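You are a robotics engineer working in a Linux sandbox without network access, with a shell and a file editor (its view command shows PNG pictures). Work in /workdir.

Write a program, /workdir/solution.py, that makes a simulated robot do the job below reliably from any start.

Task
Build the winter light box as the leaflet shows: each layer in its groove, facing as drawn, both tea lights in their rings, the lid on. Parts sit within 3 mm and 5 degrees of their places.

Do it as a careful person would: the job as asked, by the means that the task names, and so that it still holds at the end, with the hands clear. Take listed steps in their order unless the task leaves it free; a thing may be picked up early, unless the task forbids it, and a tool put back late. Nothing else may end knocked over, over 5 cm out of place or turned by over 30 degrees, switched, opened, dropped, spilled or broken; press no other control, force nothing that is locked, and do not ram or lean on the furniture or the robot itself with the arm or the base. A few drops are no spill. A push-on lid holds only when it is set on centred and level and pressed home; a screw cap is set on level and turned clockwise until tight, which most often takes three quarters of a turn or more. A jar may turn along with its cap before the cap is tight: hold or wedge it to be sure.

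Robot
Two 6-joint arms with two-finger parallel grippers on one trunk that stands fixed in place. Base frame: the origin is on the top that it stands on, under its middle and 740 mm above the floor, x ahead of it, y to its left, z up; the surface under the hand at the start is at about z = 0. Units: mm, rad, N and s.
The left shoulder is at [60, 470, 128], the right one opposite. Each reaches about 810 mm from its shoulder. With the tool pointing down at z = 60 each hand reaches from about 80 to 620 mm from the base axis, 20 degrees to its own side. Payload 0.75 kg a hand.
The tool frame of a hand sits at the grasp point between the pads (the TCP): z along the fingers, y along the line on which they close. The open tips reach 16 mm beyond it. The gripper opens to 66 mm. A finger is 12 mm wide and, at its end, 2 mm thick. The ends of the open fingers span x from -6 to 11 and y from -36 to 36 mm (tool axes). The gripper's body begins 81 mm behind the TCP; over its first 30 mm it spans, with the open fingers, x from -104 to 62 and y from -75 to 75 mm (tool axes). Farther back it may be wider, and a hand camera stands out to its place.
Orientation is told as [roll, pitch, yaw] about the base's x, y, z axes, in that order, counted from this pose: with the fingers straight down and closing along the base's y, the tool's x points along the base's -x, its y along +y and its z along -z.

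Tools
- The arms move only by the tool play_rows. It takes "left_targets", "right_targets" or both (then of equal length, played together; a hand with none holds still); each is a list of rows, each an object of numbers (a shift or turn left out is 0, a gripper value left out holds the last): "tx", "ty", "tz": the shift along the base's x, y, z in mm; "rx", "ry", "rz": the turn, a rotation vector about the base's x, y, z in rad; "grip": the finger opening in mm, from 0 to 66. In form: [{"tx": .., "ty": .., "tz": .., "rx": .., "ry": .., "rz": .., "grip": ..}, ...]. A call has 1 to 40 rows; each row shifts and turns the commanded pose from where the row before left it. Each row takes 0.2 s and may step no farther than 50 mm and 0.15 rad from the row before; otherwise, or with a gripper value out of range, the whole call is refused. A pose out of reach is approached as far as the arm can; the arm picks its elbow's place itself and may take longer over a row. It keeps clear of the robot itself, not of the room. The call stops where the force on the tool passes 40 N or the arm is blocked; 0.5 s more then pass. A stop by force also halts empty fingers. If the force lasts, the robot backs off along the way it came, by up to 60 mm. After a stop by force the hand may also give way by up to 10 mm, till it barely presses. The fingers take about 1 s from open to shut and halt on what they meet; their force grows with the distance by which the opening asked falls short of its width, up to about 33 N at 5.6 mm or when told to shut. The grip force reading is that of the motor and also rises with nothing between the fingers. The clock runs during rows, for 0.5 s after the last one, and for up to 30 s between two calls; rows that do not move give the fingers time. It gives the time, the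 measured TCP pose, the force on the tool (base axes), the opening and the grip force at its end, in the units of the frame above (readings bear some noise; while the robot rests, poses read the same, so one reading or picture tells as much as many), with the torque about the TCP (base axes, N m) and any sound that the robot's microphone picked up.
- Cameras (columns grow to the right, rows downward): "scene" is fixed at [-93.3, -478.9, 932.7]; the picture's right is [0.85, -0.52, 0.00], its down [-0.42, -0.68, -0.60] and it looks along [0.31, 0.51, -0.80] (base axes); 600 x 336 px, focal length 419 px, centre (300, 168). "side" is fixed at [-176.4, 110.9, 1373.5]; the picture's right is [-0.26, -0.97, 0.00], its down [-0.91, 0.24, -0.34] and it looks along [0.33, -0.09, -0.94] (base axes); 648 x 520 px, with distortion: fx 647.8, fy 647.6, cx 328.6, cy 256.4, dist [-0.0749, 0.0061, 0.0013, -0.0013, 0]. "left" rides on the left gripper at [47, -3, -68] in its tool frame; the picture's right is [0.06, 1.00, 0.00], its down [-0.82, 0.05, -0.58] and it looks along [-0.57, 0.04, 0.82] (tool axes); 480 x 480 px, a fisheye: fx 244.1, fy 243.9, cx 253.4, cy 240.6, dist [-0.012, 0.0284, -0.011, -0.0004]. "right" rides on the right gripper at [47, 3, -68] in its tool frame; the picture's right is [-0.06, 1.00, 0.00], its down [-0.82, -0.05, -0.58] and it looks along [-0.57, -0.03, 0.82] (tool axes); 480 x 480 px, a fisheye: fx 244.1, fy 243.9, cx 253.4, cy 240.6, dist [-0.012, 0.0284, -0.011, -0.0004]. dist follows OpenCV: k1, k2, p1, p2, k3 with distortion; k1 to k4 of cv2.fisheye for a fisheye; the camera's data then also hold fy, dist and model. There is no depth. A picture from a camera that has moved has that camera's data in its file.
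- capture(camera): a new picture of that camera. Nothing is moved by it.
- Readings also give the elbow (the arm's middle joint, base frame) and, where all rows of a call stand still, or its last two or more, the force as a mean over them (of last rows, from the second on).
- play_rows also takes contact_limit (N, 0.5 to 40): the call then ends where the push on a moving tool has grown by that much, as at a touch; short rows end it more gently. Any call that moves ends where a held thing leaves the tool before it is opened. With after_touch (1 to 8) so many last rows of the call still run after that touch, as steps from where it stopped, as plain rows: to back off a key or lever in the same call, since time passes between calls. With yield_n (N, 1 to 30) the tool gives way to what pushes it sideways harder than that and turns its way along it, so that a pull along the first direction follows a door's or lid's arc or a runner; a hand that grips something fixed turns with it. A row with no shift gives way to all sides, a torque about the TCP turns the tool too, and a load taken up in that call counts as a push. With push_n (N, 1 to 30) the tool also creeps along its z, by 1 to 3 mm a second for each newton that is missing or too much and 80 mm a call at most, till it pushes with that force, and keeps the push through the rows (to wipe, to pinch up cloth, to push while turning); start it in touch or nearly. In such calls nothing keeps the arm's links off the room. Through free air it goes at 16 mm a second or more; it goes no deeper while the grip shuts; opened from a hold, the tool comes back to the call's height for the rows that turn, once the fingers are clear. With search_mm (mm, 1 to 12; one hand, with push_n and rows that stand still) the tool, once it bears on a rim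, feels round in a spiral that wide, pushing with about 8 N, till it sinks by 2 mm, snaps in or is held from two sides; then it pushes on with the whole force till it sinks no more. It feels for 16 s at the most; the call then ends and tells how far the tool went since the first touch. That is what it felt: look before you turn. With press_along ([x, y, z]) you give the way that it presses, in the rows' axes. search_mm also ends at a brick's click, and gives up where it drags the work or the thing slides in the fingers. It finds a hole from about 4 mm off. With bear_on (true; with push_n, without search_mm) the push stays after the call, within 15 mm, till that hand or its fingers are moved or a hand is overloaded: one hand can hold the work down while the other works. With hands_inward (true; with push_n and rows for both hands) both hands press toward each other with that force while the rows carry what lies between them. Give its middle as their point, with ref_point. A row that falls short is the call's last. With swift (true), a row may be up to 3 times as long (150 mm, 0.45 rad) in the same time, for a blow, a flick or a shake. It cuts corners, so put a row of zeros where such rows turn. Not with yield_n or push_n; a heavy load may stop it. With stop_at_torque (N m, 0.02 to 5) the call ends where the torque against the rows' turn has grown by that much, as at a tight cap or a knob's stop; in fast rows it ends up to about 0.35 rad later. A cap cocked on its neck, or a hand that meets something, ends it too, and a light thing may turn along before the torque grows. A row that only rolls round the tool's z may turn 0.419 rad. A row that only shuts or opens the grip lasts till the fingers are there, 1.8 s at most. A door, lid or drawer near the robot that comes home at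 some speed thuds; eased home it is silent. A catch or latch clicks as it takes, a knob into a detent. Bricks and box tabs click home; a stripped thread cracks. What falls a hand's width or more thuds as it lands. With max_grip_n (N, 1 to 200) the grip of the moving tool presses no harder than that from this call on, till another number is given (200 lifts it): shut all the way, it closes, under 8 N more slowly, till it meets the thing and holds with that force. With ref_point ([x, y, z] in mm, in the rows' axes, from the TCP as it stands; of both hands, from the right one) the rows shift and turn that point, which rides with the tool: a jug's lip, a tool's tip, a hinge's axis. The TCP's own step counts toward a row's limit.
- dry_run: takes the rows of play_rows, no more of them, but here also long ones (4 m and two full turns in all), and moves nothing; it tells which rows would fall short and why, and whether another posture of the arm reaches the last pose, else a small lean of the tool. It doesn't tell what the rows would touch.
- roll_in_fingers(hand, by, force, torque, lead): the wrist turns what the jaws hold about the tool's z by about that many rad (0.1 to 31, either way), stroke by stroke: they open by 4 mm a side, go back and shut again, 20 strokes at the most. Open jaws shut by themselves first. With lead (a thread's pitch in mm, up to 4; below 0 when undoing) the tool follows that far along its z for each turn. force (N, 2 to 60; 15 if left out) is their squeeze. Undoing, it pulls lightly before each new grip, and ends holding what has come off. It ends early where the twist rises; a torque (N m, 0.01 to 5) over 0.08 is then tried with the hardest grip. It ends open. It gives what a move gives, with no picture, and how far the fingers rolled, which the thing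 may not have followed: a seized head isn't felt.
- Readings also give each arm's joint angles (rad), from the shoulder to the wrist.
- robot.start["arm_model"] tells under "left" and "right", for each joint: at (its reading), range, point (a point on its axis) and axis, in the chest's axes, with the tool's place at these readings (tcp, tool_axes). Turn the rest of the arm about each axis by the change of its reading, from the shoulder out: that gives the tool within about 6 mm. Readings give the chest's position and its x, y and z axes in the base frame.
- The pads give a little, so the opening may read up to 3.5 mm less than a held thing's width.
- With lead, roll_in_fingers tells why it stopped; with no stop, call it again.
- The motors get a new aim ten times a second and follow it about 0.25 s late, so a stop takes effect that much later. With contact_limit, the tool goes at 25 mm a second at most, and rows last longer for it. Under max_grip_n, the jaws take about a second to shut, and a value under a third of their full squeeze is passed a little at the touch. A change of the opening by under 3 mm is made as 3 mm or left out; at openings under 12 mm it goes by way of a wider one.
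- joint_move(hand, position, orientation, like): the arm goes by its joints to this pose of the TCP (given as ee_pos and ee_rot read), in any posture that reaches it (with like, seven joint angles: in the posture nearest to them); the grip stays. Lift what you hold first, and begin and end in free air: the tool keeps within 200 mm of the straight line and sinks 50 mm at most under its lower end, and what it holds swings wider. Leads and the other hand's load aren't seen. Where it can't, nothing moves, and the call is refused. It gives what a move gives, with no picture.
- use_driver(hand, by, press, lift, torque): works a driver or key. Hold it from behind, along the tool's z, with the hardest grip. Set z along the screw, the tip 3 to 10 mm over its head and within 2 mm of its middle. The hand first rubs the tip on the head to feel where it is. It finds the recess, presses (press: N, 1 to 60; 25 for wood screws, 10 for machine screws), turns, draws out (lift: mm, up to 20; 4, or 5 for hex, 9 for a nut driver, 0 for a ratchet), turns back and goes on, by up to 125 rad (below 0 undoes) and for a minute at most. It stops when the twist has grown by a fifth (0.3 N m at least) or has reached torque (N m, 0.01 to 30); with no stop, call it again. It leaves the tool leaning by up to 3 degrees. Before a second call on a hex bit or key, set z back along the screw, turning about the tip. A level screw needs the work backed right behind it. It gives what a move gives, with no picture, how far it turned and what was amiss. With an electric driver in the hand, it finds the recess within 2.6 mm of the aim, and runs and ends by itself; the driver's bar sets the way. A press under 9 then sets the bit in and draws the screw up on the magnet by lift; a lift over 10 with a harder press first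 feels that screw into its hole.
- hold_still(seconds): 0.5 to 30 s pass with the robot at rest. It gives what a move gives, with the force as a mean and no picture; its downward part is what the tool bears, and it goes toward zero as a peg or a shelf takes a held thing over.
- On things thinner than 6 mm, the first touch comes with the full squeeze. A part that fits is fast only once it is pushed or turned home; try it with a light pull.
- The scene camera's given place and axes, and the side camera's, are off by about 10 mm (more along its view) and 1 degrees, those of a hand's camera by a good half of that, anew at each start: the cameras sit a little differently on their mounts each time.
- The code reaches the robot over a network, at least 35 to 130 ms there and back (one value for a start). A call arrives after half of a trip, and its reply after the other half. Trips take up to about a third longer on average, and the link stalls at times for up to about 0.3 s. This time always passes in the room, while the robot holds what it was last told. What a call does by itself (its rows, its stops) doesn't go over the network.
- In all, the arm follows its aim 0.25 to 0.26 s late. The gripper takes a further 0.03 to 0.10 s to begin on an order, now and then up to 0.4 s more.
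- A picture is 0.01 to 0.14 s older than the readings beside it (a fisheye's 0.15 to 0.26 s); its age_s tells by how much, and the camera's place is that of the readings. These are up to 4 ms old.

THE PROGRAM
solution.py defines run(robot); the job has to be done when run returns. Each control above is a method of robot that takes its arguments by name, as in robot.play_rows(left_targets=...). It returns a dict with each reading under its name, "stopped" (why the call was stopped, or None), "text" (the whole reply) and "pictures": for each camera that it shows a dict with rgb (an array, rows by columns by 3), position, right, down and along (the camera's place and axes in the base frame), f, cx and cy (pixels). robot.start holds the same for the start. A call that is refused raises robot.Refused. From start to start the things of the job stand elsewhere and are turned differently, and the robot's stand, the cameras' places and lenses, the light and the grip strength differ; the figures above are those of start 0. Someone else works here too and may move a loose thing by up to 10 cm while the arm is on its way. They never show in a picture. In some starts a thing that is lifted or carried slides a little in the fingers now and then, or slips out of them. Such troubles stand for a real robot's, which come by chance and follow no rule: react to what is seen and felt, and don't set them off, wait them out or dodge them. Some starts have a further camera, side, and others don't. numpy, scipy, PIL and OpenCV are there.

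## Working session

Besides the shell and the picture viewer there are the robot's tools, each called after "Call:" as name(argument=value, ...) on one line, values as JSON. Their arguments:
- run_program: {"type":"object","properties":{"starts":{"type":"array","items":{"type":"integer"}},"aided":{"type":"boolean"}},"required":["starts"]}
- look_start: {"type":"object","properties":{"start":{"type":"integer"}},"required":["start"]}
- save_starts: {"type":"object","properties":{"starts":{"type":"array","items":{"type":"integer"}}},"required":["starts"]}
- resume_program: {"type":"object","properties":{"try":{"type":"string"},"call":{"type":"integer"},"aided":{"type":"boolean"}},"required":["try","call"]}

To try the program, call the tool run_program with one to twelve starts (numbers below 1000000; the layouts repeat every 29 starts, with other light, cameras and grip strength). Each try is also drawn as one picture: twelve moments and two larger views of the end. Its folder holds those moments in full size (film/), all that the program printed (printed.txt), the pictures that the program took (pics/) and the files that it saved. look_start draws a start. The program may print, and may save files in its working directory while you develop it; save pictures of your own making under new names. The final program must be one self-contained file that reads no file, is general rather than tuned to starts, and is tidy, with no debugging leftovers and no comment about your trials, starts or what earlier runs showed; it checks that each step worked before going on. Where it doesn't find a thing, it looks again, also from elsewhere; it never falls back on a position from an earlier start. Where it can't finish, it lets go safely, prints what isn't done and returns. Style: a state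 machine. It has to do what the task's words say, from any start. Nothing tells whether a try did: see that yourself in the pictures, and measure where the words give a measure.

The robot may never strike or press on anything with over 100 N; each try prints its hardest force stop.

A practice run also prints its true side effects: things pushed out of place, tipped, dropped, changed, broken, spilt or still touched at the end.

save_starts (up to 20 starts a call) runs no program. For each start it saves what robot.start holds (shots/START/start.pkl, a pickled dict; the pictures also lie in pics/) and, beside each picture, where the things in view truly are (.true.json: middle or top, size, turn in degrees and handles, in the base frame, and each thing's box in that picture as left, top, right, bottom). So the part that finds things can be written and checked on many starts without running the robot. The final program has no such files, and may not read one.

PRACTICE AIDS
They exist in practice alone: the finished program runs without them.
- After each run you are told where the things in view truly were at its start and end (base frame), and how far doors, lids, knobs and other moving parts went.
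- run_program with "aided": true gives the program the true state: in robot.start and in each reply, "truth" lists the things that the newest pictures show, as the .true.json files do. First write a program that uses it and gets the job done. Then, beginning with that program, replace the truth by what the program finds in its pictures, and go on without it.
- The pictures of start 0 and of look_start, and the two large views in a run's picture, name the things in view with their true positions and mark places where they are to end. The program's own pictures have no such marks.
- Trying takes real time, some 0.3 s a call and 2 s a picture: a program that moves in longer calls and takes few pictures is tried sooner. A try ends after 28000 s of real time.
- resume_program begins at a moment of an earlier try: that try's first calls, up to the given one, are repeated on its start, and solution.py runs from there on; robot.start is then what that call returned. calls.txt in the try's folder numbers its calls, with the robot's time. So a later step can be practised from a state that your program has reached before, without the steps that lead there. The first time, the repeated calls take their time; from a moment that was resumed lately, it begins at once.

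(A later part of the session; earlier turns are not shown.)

```bash
cd /workdir && for s in 4 11; do awk '/== align lid/{p=1} p' runs/013_start$s/detail.txt | grep -v "look#" | cut -c1-130 | head -24; echo; done; grep -B7 "brown layer has snagged" runs/013_start3/detail.txt | cut -c1-170; for s in 4 21; do grep -B5 -A8 "not over its seat" runs/013_start$s/detail.txt | cut -c1-170; done
```

```text
== align lid call 496 t=807.5 open [65.9, 20.4]
      stage z 20.4 miss [ 0.7  0.1 -0.6] [0.7 0.6 0.2] [ 0.   0.1 -0.5] [0.  0.6 0.2] OK
== insert lid call 499 t=811.3 open [65.9, 20.4]
      stage z 11.9 miss [-0.4 -0.1 -0.5] [-0.4  0.2 -0.2] [-0.8 -0.1 -0.5] [-0.8  0.2 -0.2] OK
      stage z 11.9 miss [ 1.3  1.2 -1.5] [ 1.3  1.  -1.7] [ 1.7  1.2 -1.5] [ 1.7  1.  -1.7] 
      stage z 11.9 miss [ 0.7  0.4 -0.4] [ 0.7  0.6 -0.6] [ 0.4  0.4 -0.6] [ 0.4  0.6 -0.8] OK
      stage z 4.0 miss [0.6 0.6 6.6] [0.6 0.8 6.3] [0.3 0.6 3. ] [0.3 0.8 2.7] 
Setback in INSERT: the lid has snagged
== recover lid call 511 t=824.5 open [65.9, 20.4]
== align lid call 512 t=827.8 open [65.9, 20.4]
      stage z 20.4 miss [-2.1  1.7  2.3] [-2.1  2.3  2.1] [-2.9  1.7  2.6] [-2.9  2.3  2.4] 
      stage z 20.4 miss [ 0.2  0.2 -0.8] [ 0.2  0.3 -1.4] [ 0.1  0.2 -1.2] [ 0.1  0.3 -1.9] OK
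== insert lid call 518 t=833.7 open [65.9, 20.4]
      stage z 11.9 miss [ 2.4 -0.2 -1. ] [ 2.4 -0.1 -0.7] [ 2.3 -0.2 -1. ] [ 2.3 -0.1 -0.7] OK
      stage z 11.9 miss [ 0.1  0.9 -1.3] [ 0.1  0.7 -1.1] [ 0.4  0.9 -1.6] [ 0.4  0.7 -1.4] OK
      stage z 4.0 miss [0.7 0.8 0.2] [0.7 0.9 0.1] [0.5 0.8 0.9] [0.5 0.9 0.8] OK
      stage z -0.5 miss [-0.5 -0.7  0.4] [-0.5 -0.6  0.5] [-0.7 -0.7  0.3] [-0.7 -0.6  0.5] OK
== release lid call 530 t=847.0 open [65.9, 20.4]
== check lid call 533 t=854.2 open [65.9, 40.3]
   SITS lid True [-0.4 -0.6 -0.1  0.1 -0.1  0.2]
== inspect  call 535 t=854.2 open [65.9, 40.3]
The light box is built.
cpu 185 t 880

== align lid call 499 t=826.1 open [66.0, 20.3]
      stage z 20.4 miss [0.  0.9 0.1] [0.  1.1 0.1] [-0.4  0.9  1.1] [-0.4  1.1  1.1] OK
== insert lid call 502 t=829.6 open [66.0, 20.3]
      stage z 11.9 miss [ 1.2  0.1 -0.1] [ 1.2 -0.5  0.4] [ 2.2  0.1 -0. ] [ 2.2 -0.5  0.6] OK
      stage z 11.9 miss [ 2.   1.2 -1.7] [ 2.   0.7 -1.1] [ 2.6  1.2 -1.6] [ 2.6  0.7 -1. ] 
      stage z 11.9 miss [-0.2  1.3 -0.9] [-0.2  0.6 -1.3] [ 0.7  1.3 -0.7] [ 0.7  0.6 -1.1] OK
      stage z 4.0 miss [0.7 0.8 6.4] [0.7 0.9 6.3] [0.6 0.8 3.7] [0.6 0.9 3.7] 
Setback in INSERT: the lid has snagged
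== recover lid call 514 t=842.5 open [66.0, 20.3]
== align lid call 515 t=845.7 open [66.0, 20.3]
      stage z 20.4 miss [-0.2  4.   2.2] [-0.2  3.9  2.4] [0.  4.  3.1] [0.  3.9 3.2] 
      stage z 20.4 miss [ 2.8  0.4 -0.4] [ 2.8  0.5 -0. ] [2.7 0.4 0.4] [2.7 0.5 0.8] 
      stage z 20.4 miss [ 1.5 -1.5  0.1] [ 1.5 -1.6  0.1] [ 1.6 -1.5  0.2] [ 1.6 -1.6  0.2] 
      stage z 20.4 miss [ 0.3 -1.   0.1] [ 0.3 -1.4  0.2] [ 0.9 -1.   0.3] [ 0.9 -1.4  0.3] OK
== insert lid call 527 t=857.0 open [66.0, 20.3]
      stage z 11.9 miss [-0.2  0.5  2.2] [-0.2  0.5  2.1] [-0.2  0.5  1.9] [-0.2  0.5  1.7] 
      stage z 11.9 miss [-0.8  0.1 -1.8] [-0.8  0.1 -2. ] [-0.8  0.1 -1.6] [-0.8  0.1 -1.7] OK
      stage z 11.9 miss [ 0.6  0.8 -2. ] [ 0.6  0.7 -1.9] [ 0.7  0.8 -2.9] [ 0.7  0.7 -2.7] OK
      stage z 4.0 miss [ 0.8  0.8 -1.4] [ 0.8  0.6 -0.9] [ 1.   0.8 -1.9] [ 1.   0.6 -1.4] OK
      stage z -0.5 miss [-0.6 -0.7  1.3] [-0.6 -0.7  1. ] [-0.7 -0.7  1.1] [-0.7 -0.7  0.8] OK
== release lid call 542 t=872.6 open [66.0, 20.3]
== check lid call 545 t=879.8 open [66.0, 40.3]
   SITS lid True [-0.7 -0.5  0.2  0.1 -0.1  0. ]
== inspect  call 547 t=879.8 open [66.0, 40.3]

   look#328 | l 0.8,0.1 k0.99/121 c0.88/339 p0.91/121 | r 0.5,0.1 k0.95/92 c0.90/185 p0.95/157 | c 0.3 -1.3 0.1 dp 0.1 -0.1 0.3 -0.1 -0.2 0.0
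      stage z 100.8 miss [0.4 0.3 0.5] [0.6 0.3 0.1] [0.3 0.2 0.3] OK
== insert brown layer call 328 t=524.9 open [2.0, 66.0]
   look#331 | l 0.6,0.2 k0.97/109 c0.88/324 p0.84/124 | r 0.1,0.0 k0.95/91 c0.93/178 p0.91/158 | c 0.3 -1.4 0.1 dp 0.2 0.2 -0.2 0.2 -0.3 -0.0
      stage z 91.8 miss [-0.1 -0.5  1.3] [-0.8 -0.5  0.8] [-0.7 -0.7  1.1] OK
   look#334 | l 1.2,0.1 k0.99/105 c0.87/309 p0.83/121 | r 0.3,0.1 k0.94/90 c0.89/171 p0.90/135 | c -0.4 -2.2 0.6 dp 0.0 -0.3 -0.0 -0.4 -0.1 -0.1
      stage z 81.2 miss [ 0.8 -1.9  2.2] [-0.3 -1.9  5. ] [ 0.7 -0.4  3.6] 
Setback in INSERT: the brown layer has snagged
   plan left cost 9.6 seat [-58.   0.  60.] tool z [-0.03 -0.47 -0.88] x [ 0.05  0.88 -0.47]
== grasp white layer call 391 t=594.1 open [31.4, 65.9]
   look#394 | l 0.6,0.1 k0.96/231 c0.78/111 p0.57/129 | c -2.9 2.8 -5.2 dp -0.1 -8.3 -0.8 -4.9 -0.5 0.3
== carry white layer call 394 t=599.9 open [1.9, 65.9]
   look#396 | l 0.8,0.1 k0.92/132 c0.93/282 p0.92/130 | c -2.5 3.8 -5.1 dp 0.0 8.7 3.1 4.6 -0.1 0.0
Setback in CARRY: the white layer is not over its seat
== recover white layer call 396 t=604.1 open [1.9, 65.9]
== carry white layer call 396 t=604.1 open [1.9, 65.9]
   look#398 | l 0.5,0.1 k0.99/125 c0.90/208 p0.83/132 | c -2.6 4.0 -5.1 dp -0.0 0.3 0.6 0.0 -0.1 0.0
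   look#403 | l 1.0,0.1 k0.97/117 c0.93/235 p0.96/131 | r 1.6,0.2 k0.97/115 c0.92/201 p0.90/151 | c -2.8 3.9 -5.1 dp 0.2 -0.6 -1.9 0.2 -0.0 0.1
== align white layer call 403 t=623.5 open [1.9, 65.9]
   look#406 | l 0.8,0.2 k0.98/116 c0.95/233 p0.95/133 | r 0.4,0.0 k0.97/113 c0.93/192 p0.91/150 | c -2.8 3.9 -5.1 dp 0.2 -0.0 -0.1 0.1 -0.0 0.1
      stage z 100.8 miss [-0.8  0.2 -0.2] [-0.5  0.2 -0.4] [-0.6  0.1 -0.3] OK
== insert white layer call 406 t=627.2 open [1.9, 65.9]
   plan right cost 9.7 seat [-71.   0.  60.] tool z [ 0.    0.34 -0.94] x [-0.   -0.94 -0.34]
== grasp red layer call 384 t=595.4 open [7.6, 32.0]
   look#387 | r 0.6,0.1 k0.89/160 c0.76/148 p0.67/116 | c -2.6 1.6 -0.1 dp -0.4 8.7 0.2 4.3 0.4 -0.6
== carry red layer call 387 t=601.3 open [7.6, 1.8]
   look#390 | r 0.7,0.2 k0.93/152 c0.85/264 p0.92/121 | c -2.0 1.5 -0.2 dp -0.2 -9.4 0.3 -4.0 0.5 0.1
Setback in CARRY: the red layer is not over its seat
== recover red layer call 390 t=608.1 open [7.6, 1.8]
== carry red layer call 390 t=608.1 open [7.6, 1.8]
   look#393 | r 0.8,0.1 k0.96/176 c0.85/273 p0.93/123 | c -1.9 1.5 -0.2 dp -0.4 -2.4 -0.2 -2.0 0.3 0.4
   look#398 | r 0.8,0.2 k0.96/161 c0.89/271 p0.90/127 | l 1.4,0.4 k0.98/85 c0.88/233 p0.88/148 | c -2.6 1.3 -0.3 dp -0.3 -0.5 -2.6 -0.4 0.4 0.2
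== align red layer call 398 t=626.8 open [65.9, 1.8]
   look#401 | r 0.3,0.1 k0.98/163 c0.84/270 p0.92/126 | l 0.7,0.1 k0.99/84 c0.88/230 p0.92/147 | c -2.6 1.3 -0.4 dp -0.3 -0.0 -0.2 -0.1 0.4 0.2
      stage z 100.8 miss [-0.6 -0.6 -1.4] [-0.7 -0.6 -0.5] [-0.6 -0.1 -1. ] OK
== insert red layer call 401 t=630.2 open [65.9, 1.8]
```

```bash
cd /workdir && wc -l src/*.py && cat src/00_head.py src/10_geometry.py src/15_arm_model.py src/20_camera.py
```

```text
   31 src/00_head.py
   84 src/10_geometry.py
   54 src/15_arm_model.py
  108 src/20_camera.py
  251 src/30_fit.py
  132 src/40_shapes.py
  213 src/50_arm.py
  186 src/60_parts.py
  165 src/70_scene.py
  176 src/75_plan.py
  265 src/80_machine.py
 1665 total
"""Builds the winter light box: two tea lights, seven layers and the lid.

The hand cameras do all the measuring. Wire models of the kit are fitted to their pictures,
which tells where the hands, the case and the held part are. One hand works while the other
watches from the side. A state machine (class Builder) takes each part through the same steps.

Lengths are in mm. The kit's frame and the case's frame have their origin on the table under
the middle of the case, with x toward the leaflet.
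"""
import math
from collections import Counter
from contextlib import suppress
from enum import Enum, auto

import cv2
import numpy as np
from scipy.linalg import block_diag
from scipy.spatial.transform import Rotation

BOARD_TOP, CASE_FLOOR, RING_TOP, CASE_TOP = 6.0, 13.4, 18.5, 107.0
SEAT_LEVEL = 14.0
STANDS = [(3, 200), (53, 200), (103, 200), (153, 200), (53, -200), (103, -200), (153, -200)]
GROOVES = [7.0 - 13 * i for i in range(7)]
GROOVE_WIDTH = 3.8
RINGS = [(54.0, 34.0), (54.0, -34.0)]
LAYER_ORDER = ["blue", "purple", "teal", "green", "brown", "white", "red"]
LID_SEAT = (-32.0, 0.0, 97.0)


class Setback(Exception):
    """A step did not work out."""
# ---------------------------------------------------------------------------
# Poses
# ---------------------------------------------------------------------------
X, Y, Z = np.eye(3)
TOOL_DOWN = np.diag([-1.0, 1.0, -1.0])


def turn(vector):
    return cv2.Rodrigues(np.asarray(vector, float))[0]


def turn_vector(matrix):
    return Rotation.from_matrix(matrix).as_rotvec()


def pose(position=(0, 0, 0), axes=np.eye(3)):
    T = np.eye(4)
    T[:3, :3], T[:3, 3] = axes, position
    return T


def flat_pose(x, y, yaw, z=0.0):
    return pose((x, y, z), turn(Z * yaw))


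def inverse(T):
    return pose(-T[:3, :3].T @ T[:3, 3], T[:3, :3].T)


def apply(T, points):
    return np.asarray(points, float) @ T[:3, :3].T + T[:3, 3]


def nudged(T, delta):
    """T shifted and turned in its own axes."""
    return T @ pose(delta[:3], turn(delta[3:]))


def offset(T0, T1):
    """The delta with nudged(T0, delta) == T1."""
    D = inverse(T0) @ T1
    return np.r_[D[:3, 3], turn_vector(D[:3, :3])]


def yaw_of(T):
    return math.atan2(T[1, 0], T[0, 0])


def tilt_of(T):
    return math.acos(min(1.0, T[2, 2]))


def wrap(angle, period=2 * math.pi):
    return (angle + period / 2) % period - period / 2


def spread(shift, degrees):
    """Covariance of a pose delta from its standard deviations in mm and degrees."""
    return np.diag(np.r_[np.broadcast_to(shift, 3), np.radians(np.broadcast_to(degrees, 3))] ** 2)


def about(point, axes, cov):
    """A covariance given about a point and for other axes, told for the pose that they belong to."""
    carry = np.block([[axes, np.cross(point, axes.T).T], [np.zeros((3, 3)), axes]])
    return carry @ cov @ carry.T


def unit(v):
    return v / (np.linalg.norm(v, axis=-1, keepdims=True) + 1e-12)


def effort(T0, T1):
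    """The size of a move in mm, with a turn counted as the way of a point 250 mm out."""
    delta = offset(T0, T1)
    return max(np.linalg.norm(delta[:3]), 250 * np.linalg.norm(delta[3:]))


def raised(T, height):
    return pose(Z * height) @ T


def tool_axes(yaw, tilt):
    """The tool facing `yaw` degrees from ahead, its fingers `tilt` degrees forward from straight down."""
    return turn(Z * math.radians(yaw)) @ turn(Y * math.radians(-tilt)) @ TOOL_DOWN
# ---------------------------------------------------------------------------
# The arms' geometry
# ---------------------------------------------------------------------------
JOINT_LOW = np.array([-3.054, -1.815, 0.035, -3.054, -1.833, -3.054])
JOINT_HIGH = np.array([3.054, 1.222, 3.107, 3.054, 2.199, 3.054])
JOINT_READINGS = [0, 1, 3, 4, 5, 6]
LINKS = np.array([[0, 0, 0], [0, 0, 0], [59.55, 0, 300], [0, 0, 200], [0, 0, 100], [0, 0, 100]])
TOOL_LENGTH, WRIST_LENGTH, FOREARM = 99.7, 199.7, 300.0
UPPER_ARM, ELBOW_CRANK = math.hypot(59.55, 300), math.atan2(59.55, 300)


class Posture:
    """An arm's joints, with the places of its axes and of its tool."""

    def __init__(self, side, q):
        self.side, self.q = side, np.asarray(q, float)
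        R, p = np.eye(3), shoulder(side)
        self.axes, self.joints = np.zeros((6, 3)), np.zeros((6, 3))
        for j, axis in enumerate((-side * Z, Y, Y, -side * Z, Y, -side * Z)):
            p = p + R @ LINKS[j]
            self.axes[j], self.joints[j] = R @ axis, p
            R = R @ turn(axis * self.q[j])
        self.tool = pose(p + TOOL_LENGTH * R[:, 2], R)

    def slopes(self):
        """How the tool moves with each joint, in the tool's axes."""
        R = self.tool[:3, :3]
        return np.vstack([R.T @ np.cross(self.axes, self.tool[:3, 3] - self.joints).T, R.T @ self.axes.T])

    def weight_torques(self):
        """The torques (N m) with which the arm's weight pulls at the joints."""
        places = np.vstack([(self.joints[1:5] + self.joints[2:6]) / 2, apply(self.tool, (-10, 0, -110))])
        weights = 0.00981 * np.array([0.8, 0.35, 0.35, 0.2, 0.7])
        return np.array([self.axes[j] @ np.cross(weights[max(j - 1, 0):] @ (places[max(j - 1, 0):] - self.joints[j]), -Z)
                         for j in range(6)])


def shoulder(side):
    return np.array([60.0, 470.0 * side, 128.0])


def joints_for(side, T, margin=0.0):
    """The joint angles (elbow up) that put the tool at T, or None if they come too near a limit."""
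    x, y, z = T[:3, 3] - WRIST_LENGTH * T[:3, 2] - shoulder(side)
    out = math.hypot(x, y)
    cosine = (out * out + z * z - UPPER_ARM ** 2 - FOREARM ** 2) / (2 * UPPER_ARM * FOREARM)
    if abs(cosine) > math.cos(4 * margin):
        return None
    swing, bend = math.atan2(y, x), math.acos(cosine)
    upper = math.atan2(out, z) - math.atan2(FOREARM * math.sin(bend), UPPER_ARM + FOREARM * math.cos(bend))
    W = (turn(Z * swing) @ turn(Y * (upper + bend))).T @ T[:3, :3]
    q = np.array([-side * swing, upper - ELBOW_CRANK, bend + ELBOW_CRANK, -side * math.atan2(W[1, 2], W[0, 2]),
                  math.acos(np.clip(W[2, 2], -1, 1)), -side * math.atan2(W[2, 1], -W[2, 0])])
    return q if np.all(q > JOINT_LOW + margin) and np.all(q < JOINT_HIGH - margin) else None
# ---------------------------------------------------------------------------
# Pictures
# ---------------------------------------------------------------------------
FISHEYE_RADIUS = 272
# A tint is the logarithm of red over green, of blue over green and, scaled down, of the brightness.
TINTS = {"board": (0.10, -0.17, 0.69), "wood": (0.21, -0.38, 0.71), "white": (0.04, -0.08, 0.77),
         "blue": (-0.15, 0.22, 0.68), "purple": (0.21, 0.19, 0.72), "teal": (-0.35, -0.07, 0.69),
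         "green": (-0.22, -0.29, 0.72), "brown": (0.25, -0.24, 0.68), "red": (0.60, -0.03, 0.67),
         "scarlet": (0.90, 0.05, 0.70)}


def tint_of(rgb):
    level = np.log(rgb + 12)
    return np.stack([level[..., 0] - level[..., 1], level[..., 2] - level[..., 1], 0.15 * level.mean(-1)], -1)


def likeness(tints, colour):
    """How well tints match a named colour, from 0 to 1; strong colours are allowed to vary more."""
    width = 0.04 + 0.25 * math.dist(TINTS[colour], TINTS["board"])
    return 1 / (1 + (((tints - TINTS[colour]) / width) ** 2).sum(-1))


class Picture:
    """One camera picture with its lens model and the maps that fitting needs."""
    BINS = 8

    def __init__(self, data):
        self.rgb = np.asarray(data["rgb"]).astype(np.float32)
        self.height, self.width = self.rgb.shape[:2]
        self.focal = np.array([data["f"], data.get("fy", data["f"])], float)
        self.centre = np.array([data["cx"], data["cy"]], float)
        self.dist = np.asarray(data.get("dist", np.zeros(5)), float)
        self.fisheye = data.get("model") == "fisheye"
        u, _, vt = np.linalg.svd(np.array([data["right"], data["down"], data["along"]], float).T)
        self.stated = pose(data["position"], u @ vt)
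        self.smooth = cv2.GaussianBlur(self.rgb, (0, 0), 0.7)
        self.tints = tint_of(cv2.GaussianBlur(self.rgb, (0, 0), 1.0))
        self.usable = np.zeros((self.height, self.width), np.uint8)
        self.usable[3:-3, 3:-3] = 1
        if self.fisheye:
            v, u = np.indices(self.usable.shape)
            self.usable[np.hypot(u - self.centre[0], v - self.centre[1]) > FISHEYE_RADIUS] = 0
        self._edge_maps = {}

    def project(self, q):
        """Pixels of points in the camera's axes."""
        k = self.dist
        if self.fisheye:
            r = np.hypot(q[..., 0], q[..., 1]) + 1e-9
            t = np.minimum(np.arctan2(r, q[..., 2]), 1.6)
            t2 = t * t
            m = q[..., :2] * (t * (1 + t2 * (k[0] + t2 * (k[1] + t2 * (k[2] + t2 * k[3])))) / r)[..., None]
        else:
            m = np.clip(q[..., :2] / np.maximum(q[..., 2:], 1e-3), -1.5, 1.5)
            x, y = m[..., 0], m[..., 1]
            r2 = x * x + y * y
            g = 1 + r2 * (k[0] + r2 * (k[1] + r2 * k[4]))
            m = np.stack([x * g + 2 * k[2] * x * y + k[3] * (r2 + 2 * x * x),
                          y * g + k[2] * (r2 + 2 * y * y) + 2 * k[3] * x * y], -1)
        return m * self.focal + self.centre

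    def project_slope(self, q):
        """Pixels, and how they change with the points."""
        uv = self.project(q)
        return uv, np.stack([(self.project(q + 0.01 * e) - uv) * 100 for e in (X, Y, Z)], -1)

    def rays(self, uv):
        """Unit directions of pixels in the camera's axes."""
        uv = np.asarray(uv, float).reshape(-1, 1, 2)
        K = np.array([[self.focal[0], 0, self.centre[0]], [0, self.focal[1], self.centre[1]], Z])
        m = (cv2.fisheye.undistortPoints if self.fisheye else cv2.undistortPoints)(uv, K, self.dist)
        return unit(np.c_[m.reshape(-1, 2), np.ones(len(m))])

    def lookup(self, image, uv):
        """Nearest pixels of a map; points outside the picture take its border."""
        return image[np.clip(np.rint(uv[..., 1]), 0, self.height - 1).astype(int),
                     np.clip(np.rint(uv[..., 0]), 0, self.width - 1).astype(int)]

    def sees(self, uv):
        return self.lookup(self.usable, uv) > 0

    def profiles(self, uv, normal, reach):
        """Colour change along short lines across edges: steps, strength, signed change."""
        steps = np.arange(-reach - 0.5, reach + 0.6, 0.5)
        along = normal[:, ::-1] * [1, -1]
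        line = uv[:, None] + normal[:, None] * steps[None, :, None]
        colour = sum(cv2.remap(self.smooth, (line + k * along[:, None]).astype(np.float32), None,
                               cv2.INTER_CUBIC, borderMode=cv2.BORDER_REPLICATE) for k in (-1.2, 0, 1.2)) / 3
        change = colour[:, 2:] - colour[:, :-2]
        strength = np.linalg.norm(change, axis=2) * self.sees(line[:, 1:-1])
        return steps[1:-1], strength, colour[:, 1:-1]

    def edge_maps(self, blur):
        """For each edge direction, how near each pixel is to an edge of that direction."""
        if "sharp" not in self._edge_maps:
            level = np.log(cv2.GaussianBlur(self.rgb, (0, 0), 1.0) + 25)
            gx, gy = (cv2.Sobel(level, cv2.CV_32F, i, 1 - i, scale=0.125) for i in (1, 0))
            xx, yy, xy = (gx * gx).sum(2), (gy * gy).sum(2), (gx * gy).sum(2)
            size = np.sqrt(np.hypot(xx - yy, 2 * xy)) * self.usable
            size = size * size / (size * size + 0.05 ** 2)
            angle = np.arctan2(2 * xy, xx - yy)
            self._edge_maps["sharp"] = [size * np.maximum(np.cos(angle - 2 * np.pi * b / self.BINS), 0) ** 4
                                        for b in range(self.BINS)]
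        if blur not in self._edge_maps:
            maps = np.stack([cv2.GaussianBlur(m.astype(np.float32), (0, 0), blur)
                             for m in self._edge_maps["sharp"]], -1)
            self._edge_maps[blur] = np.sqrt(maps)
        return self._edge_maps[blur]
```

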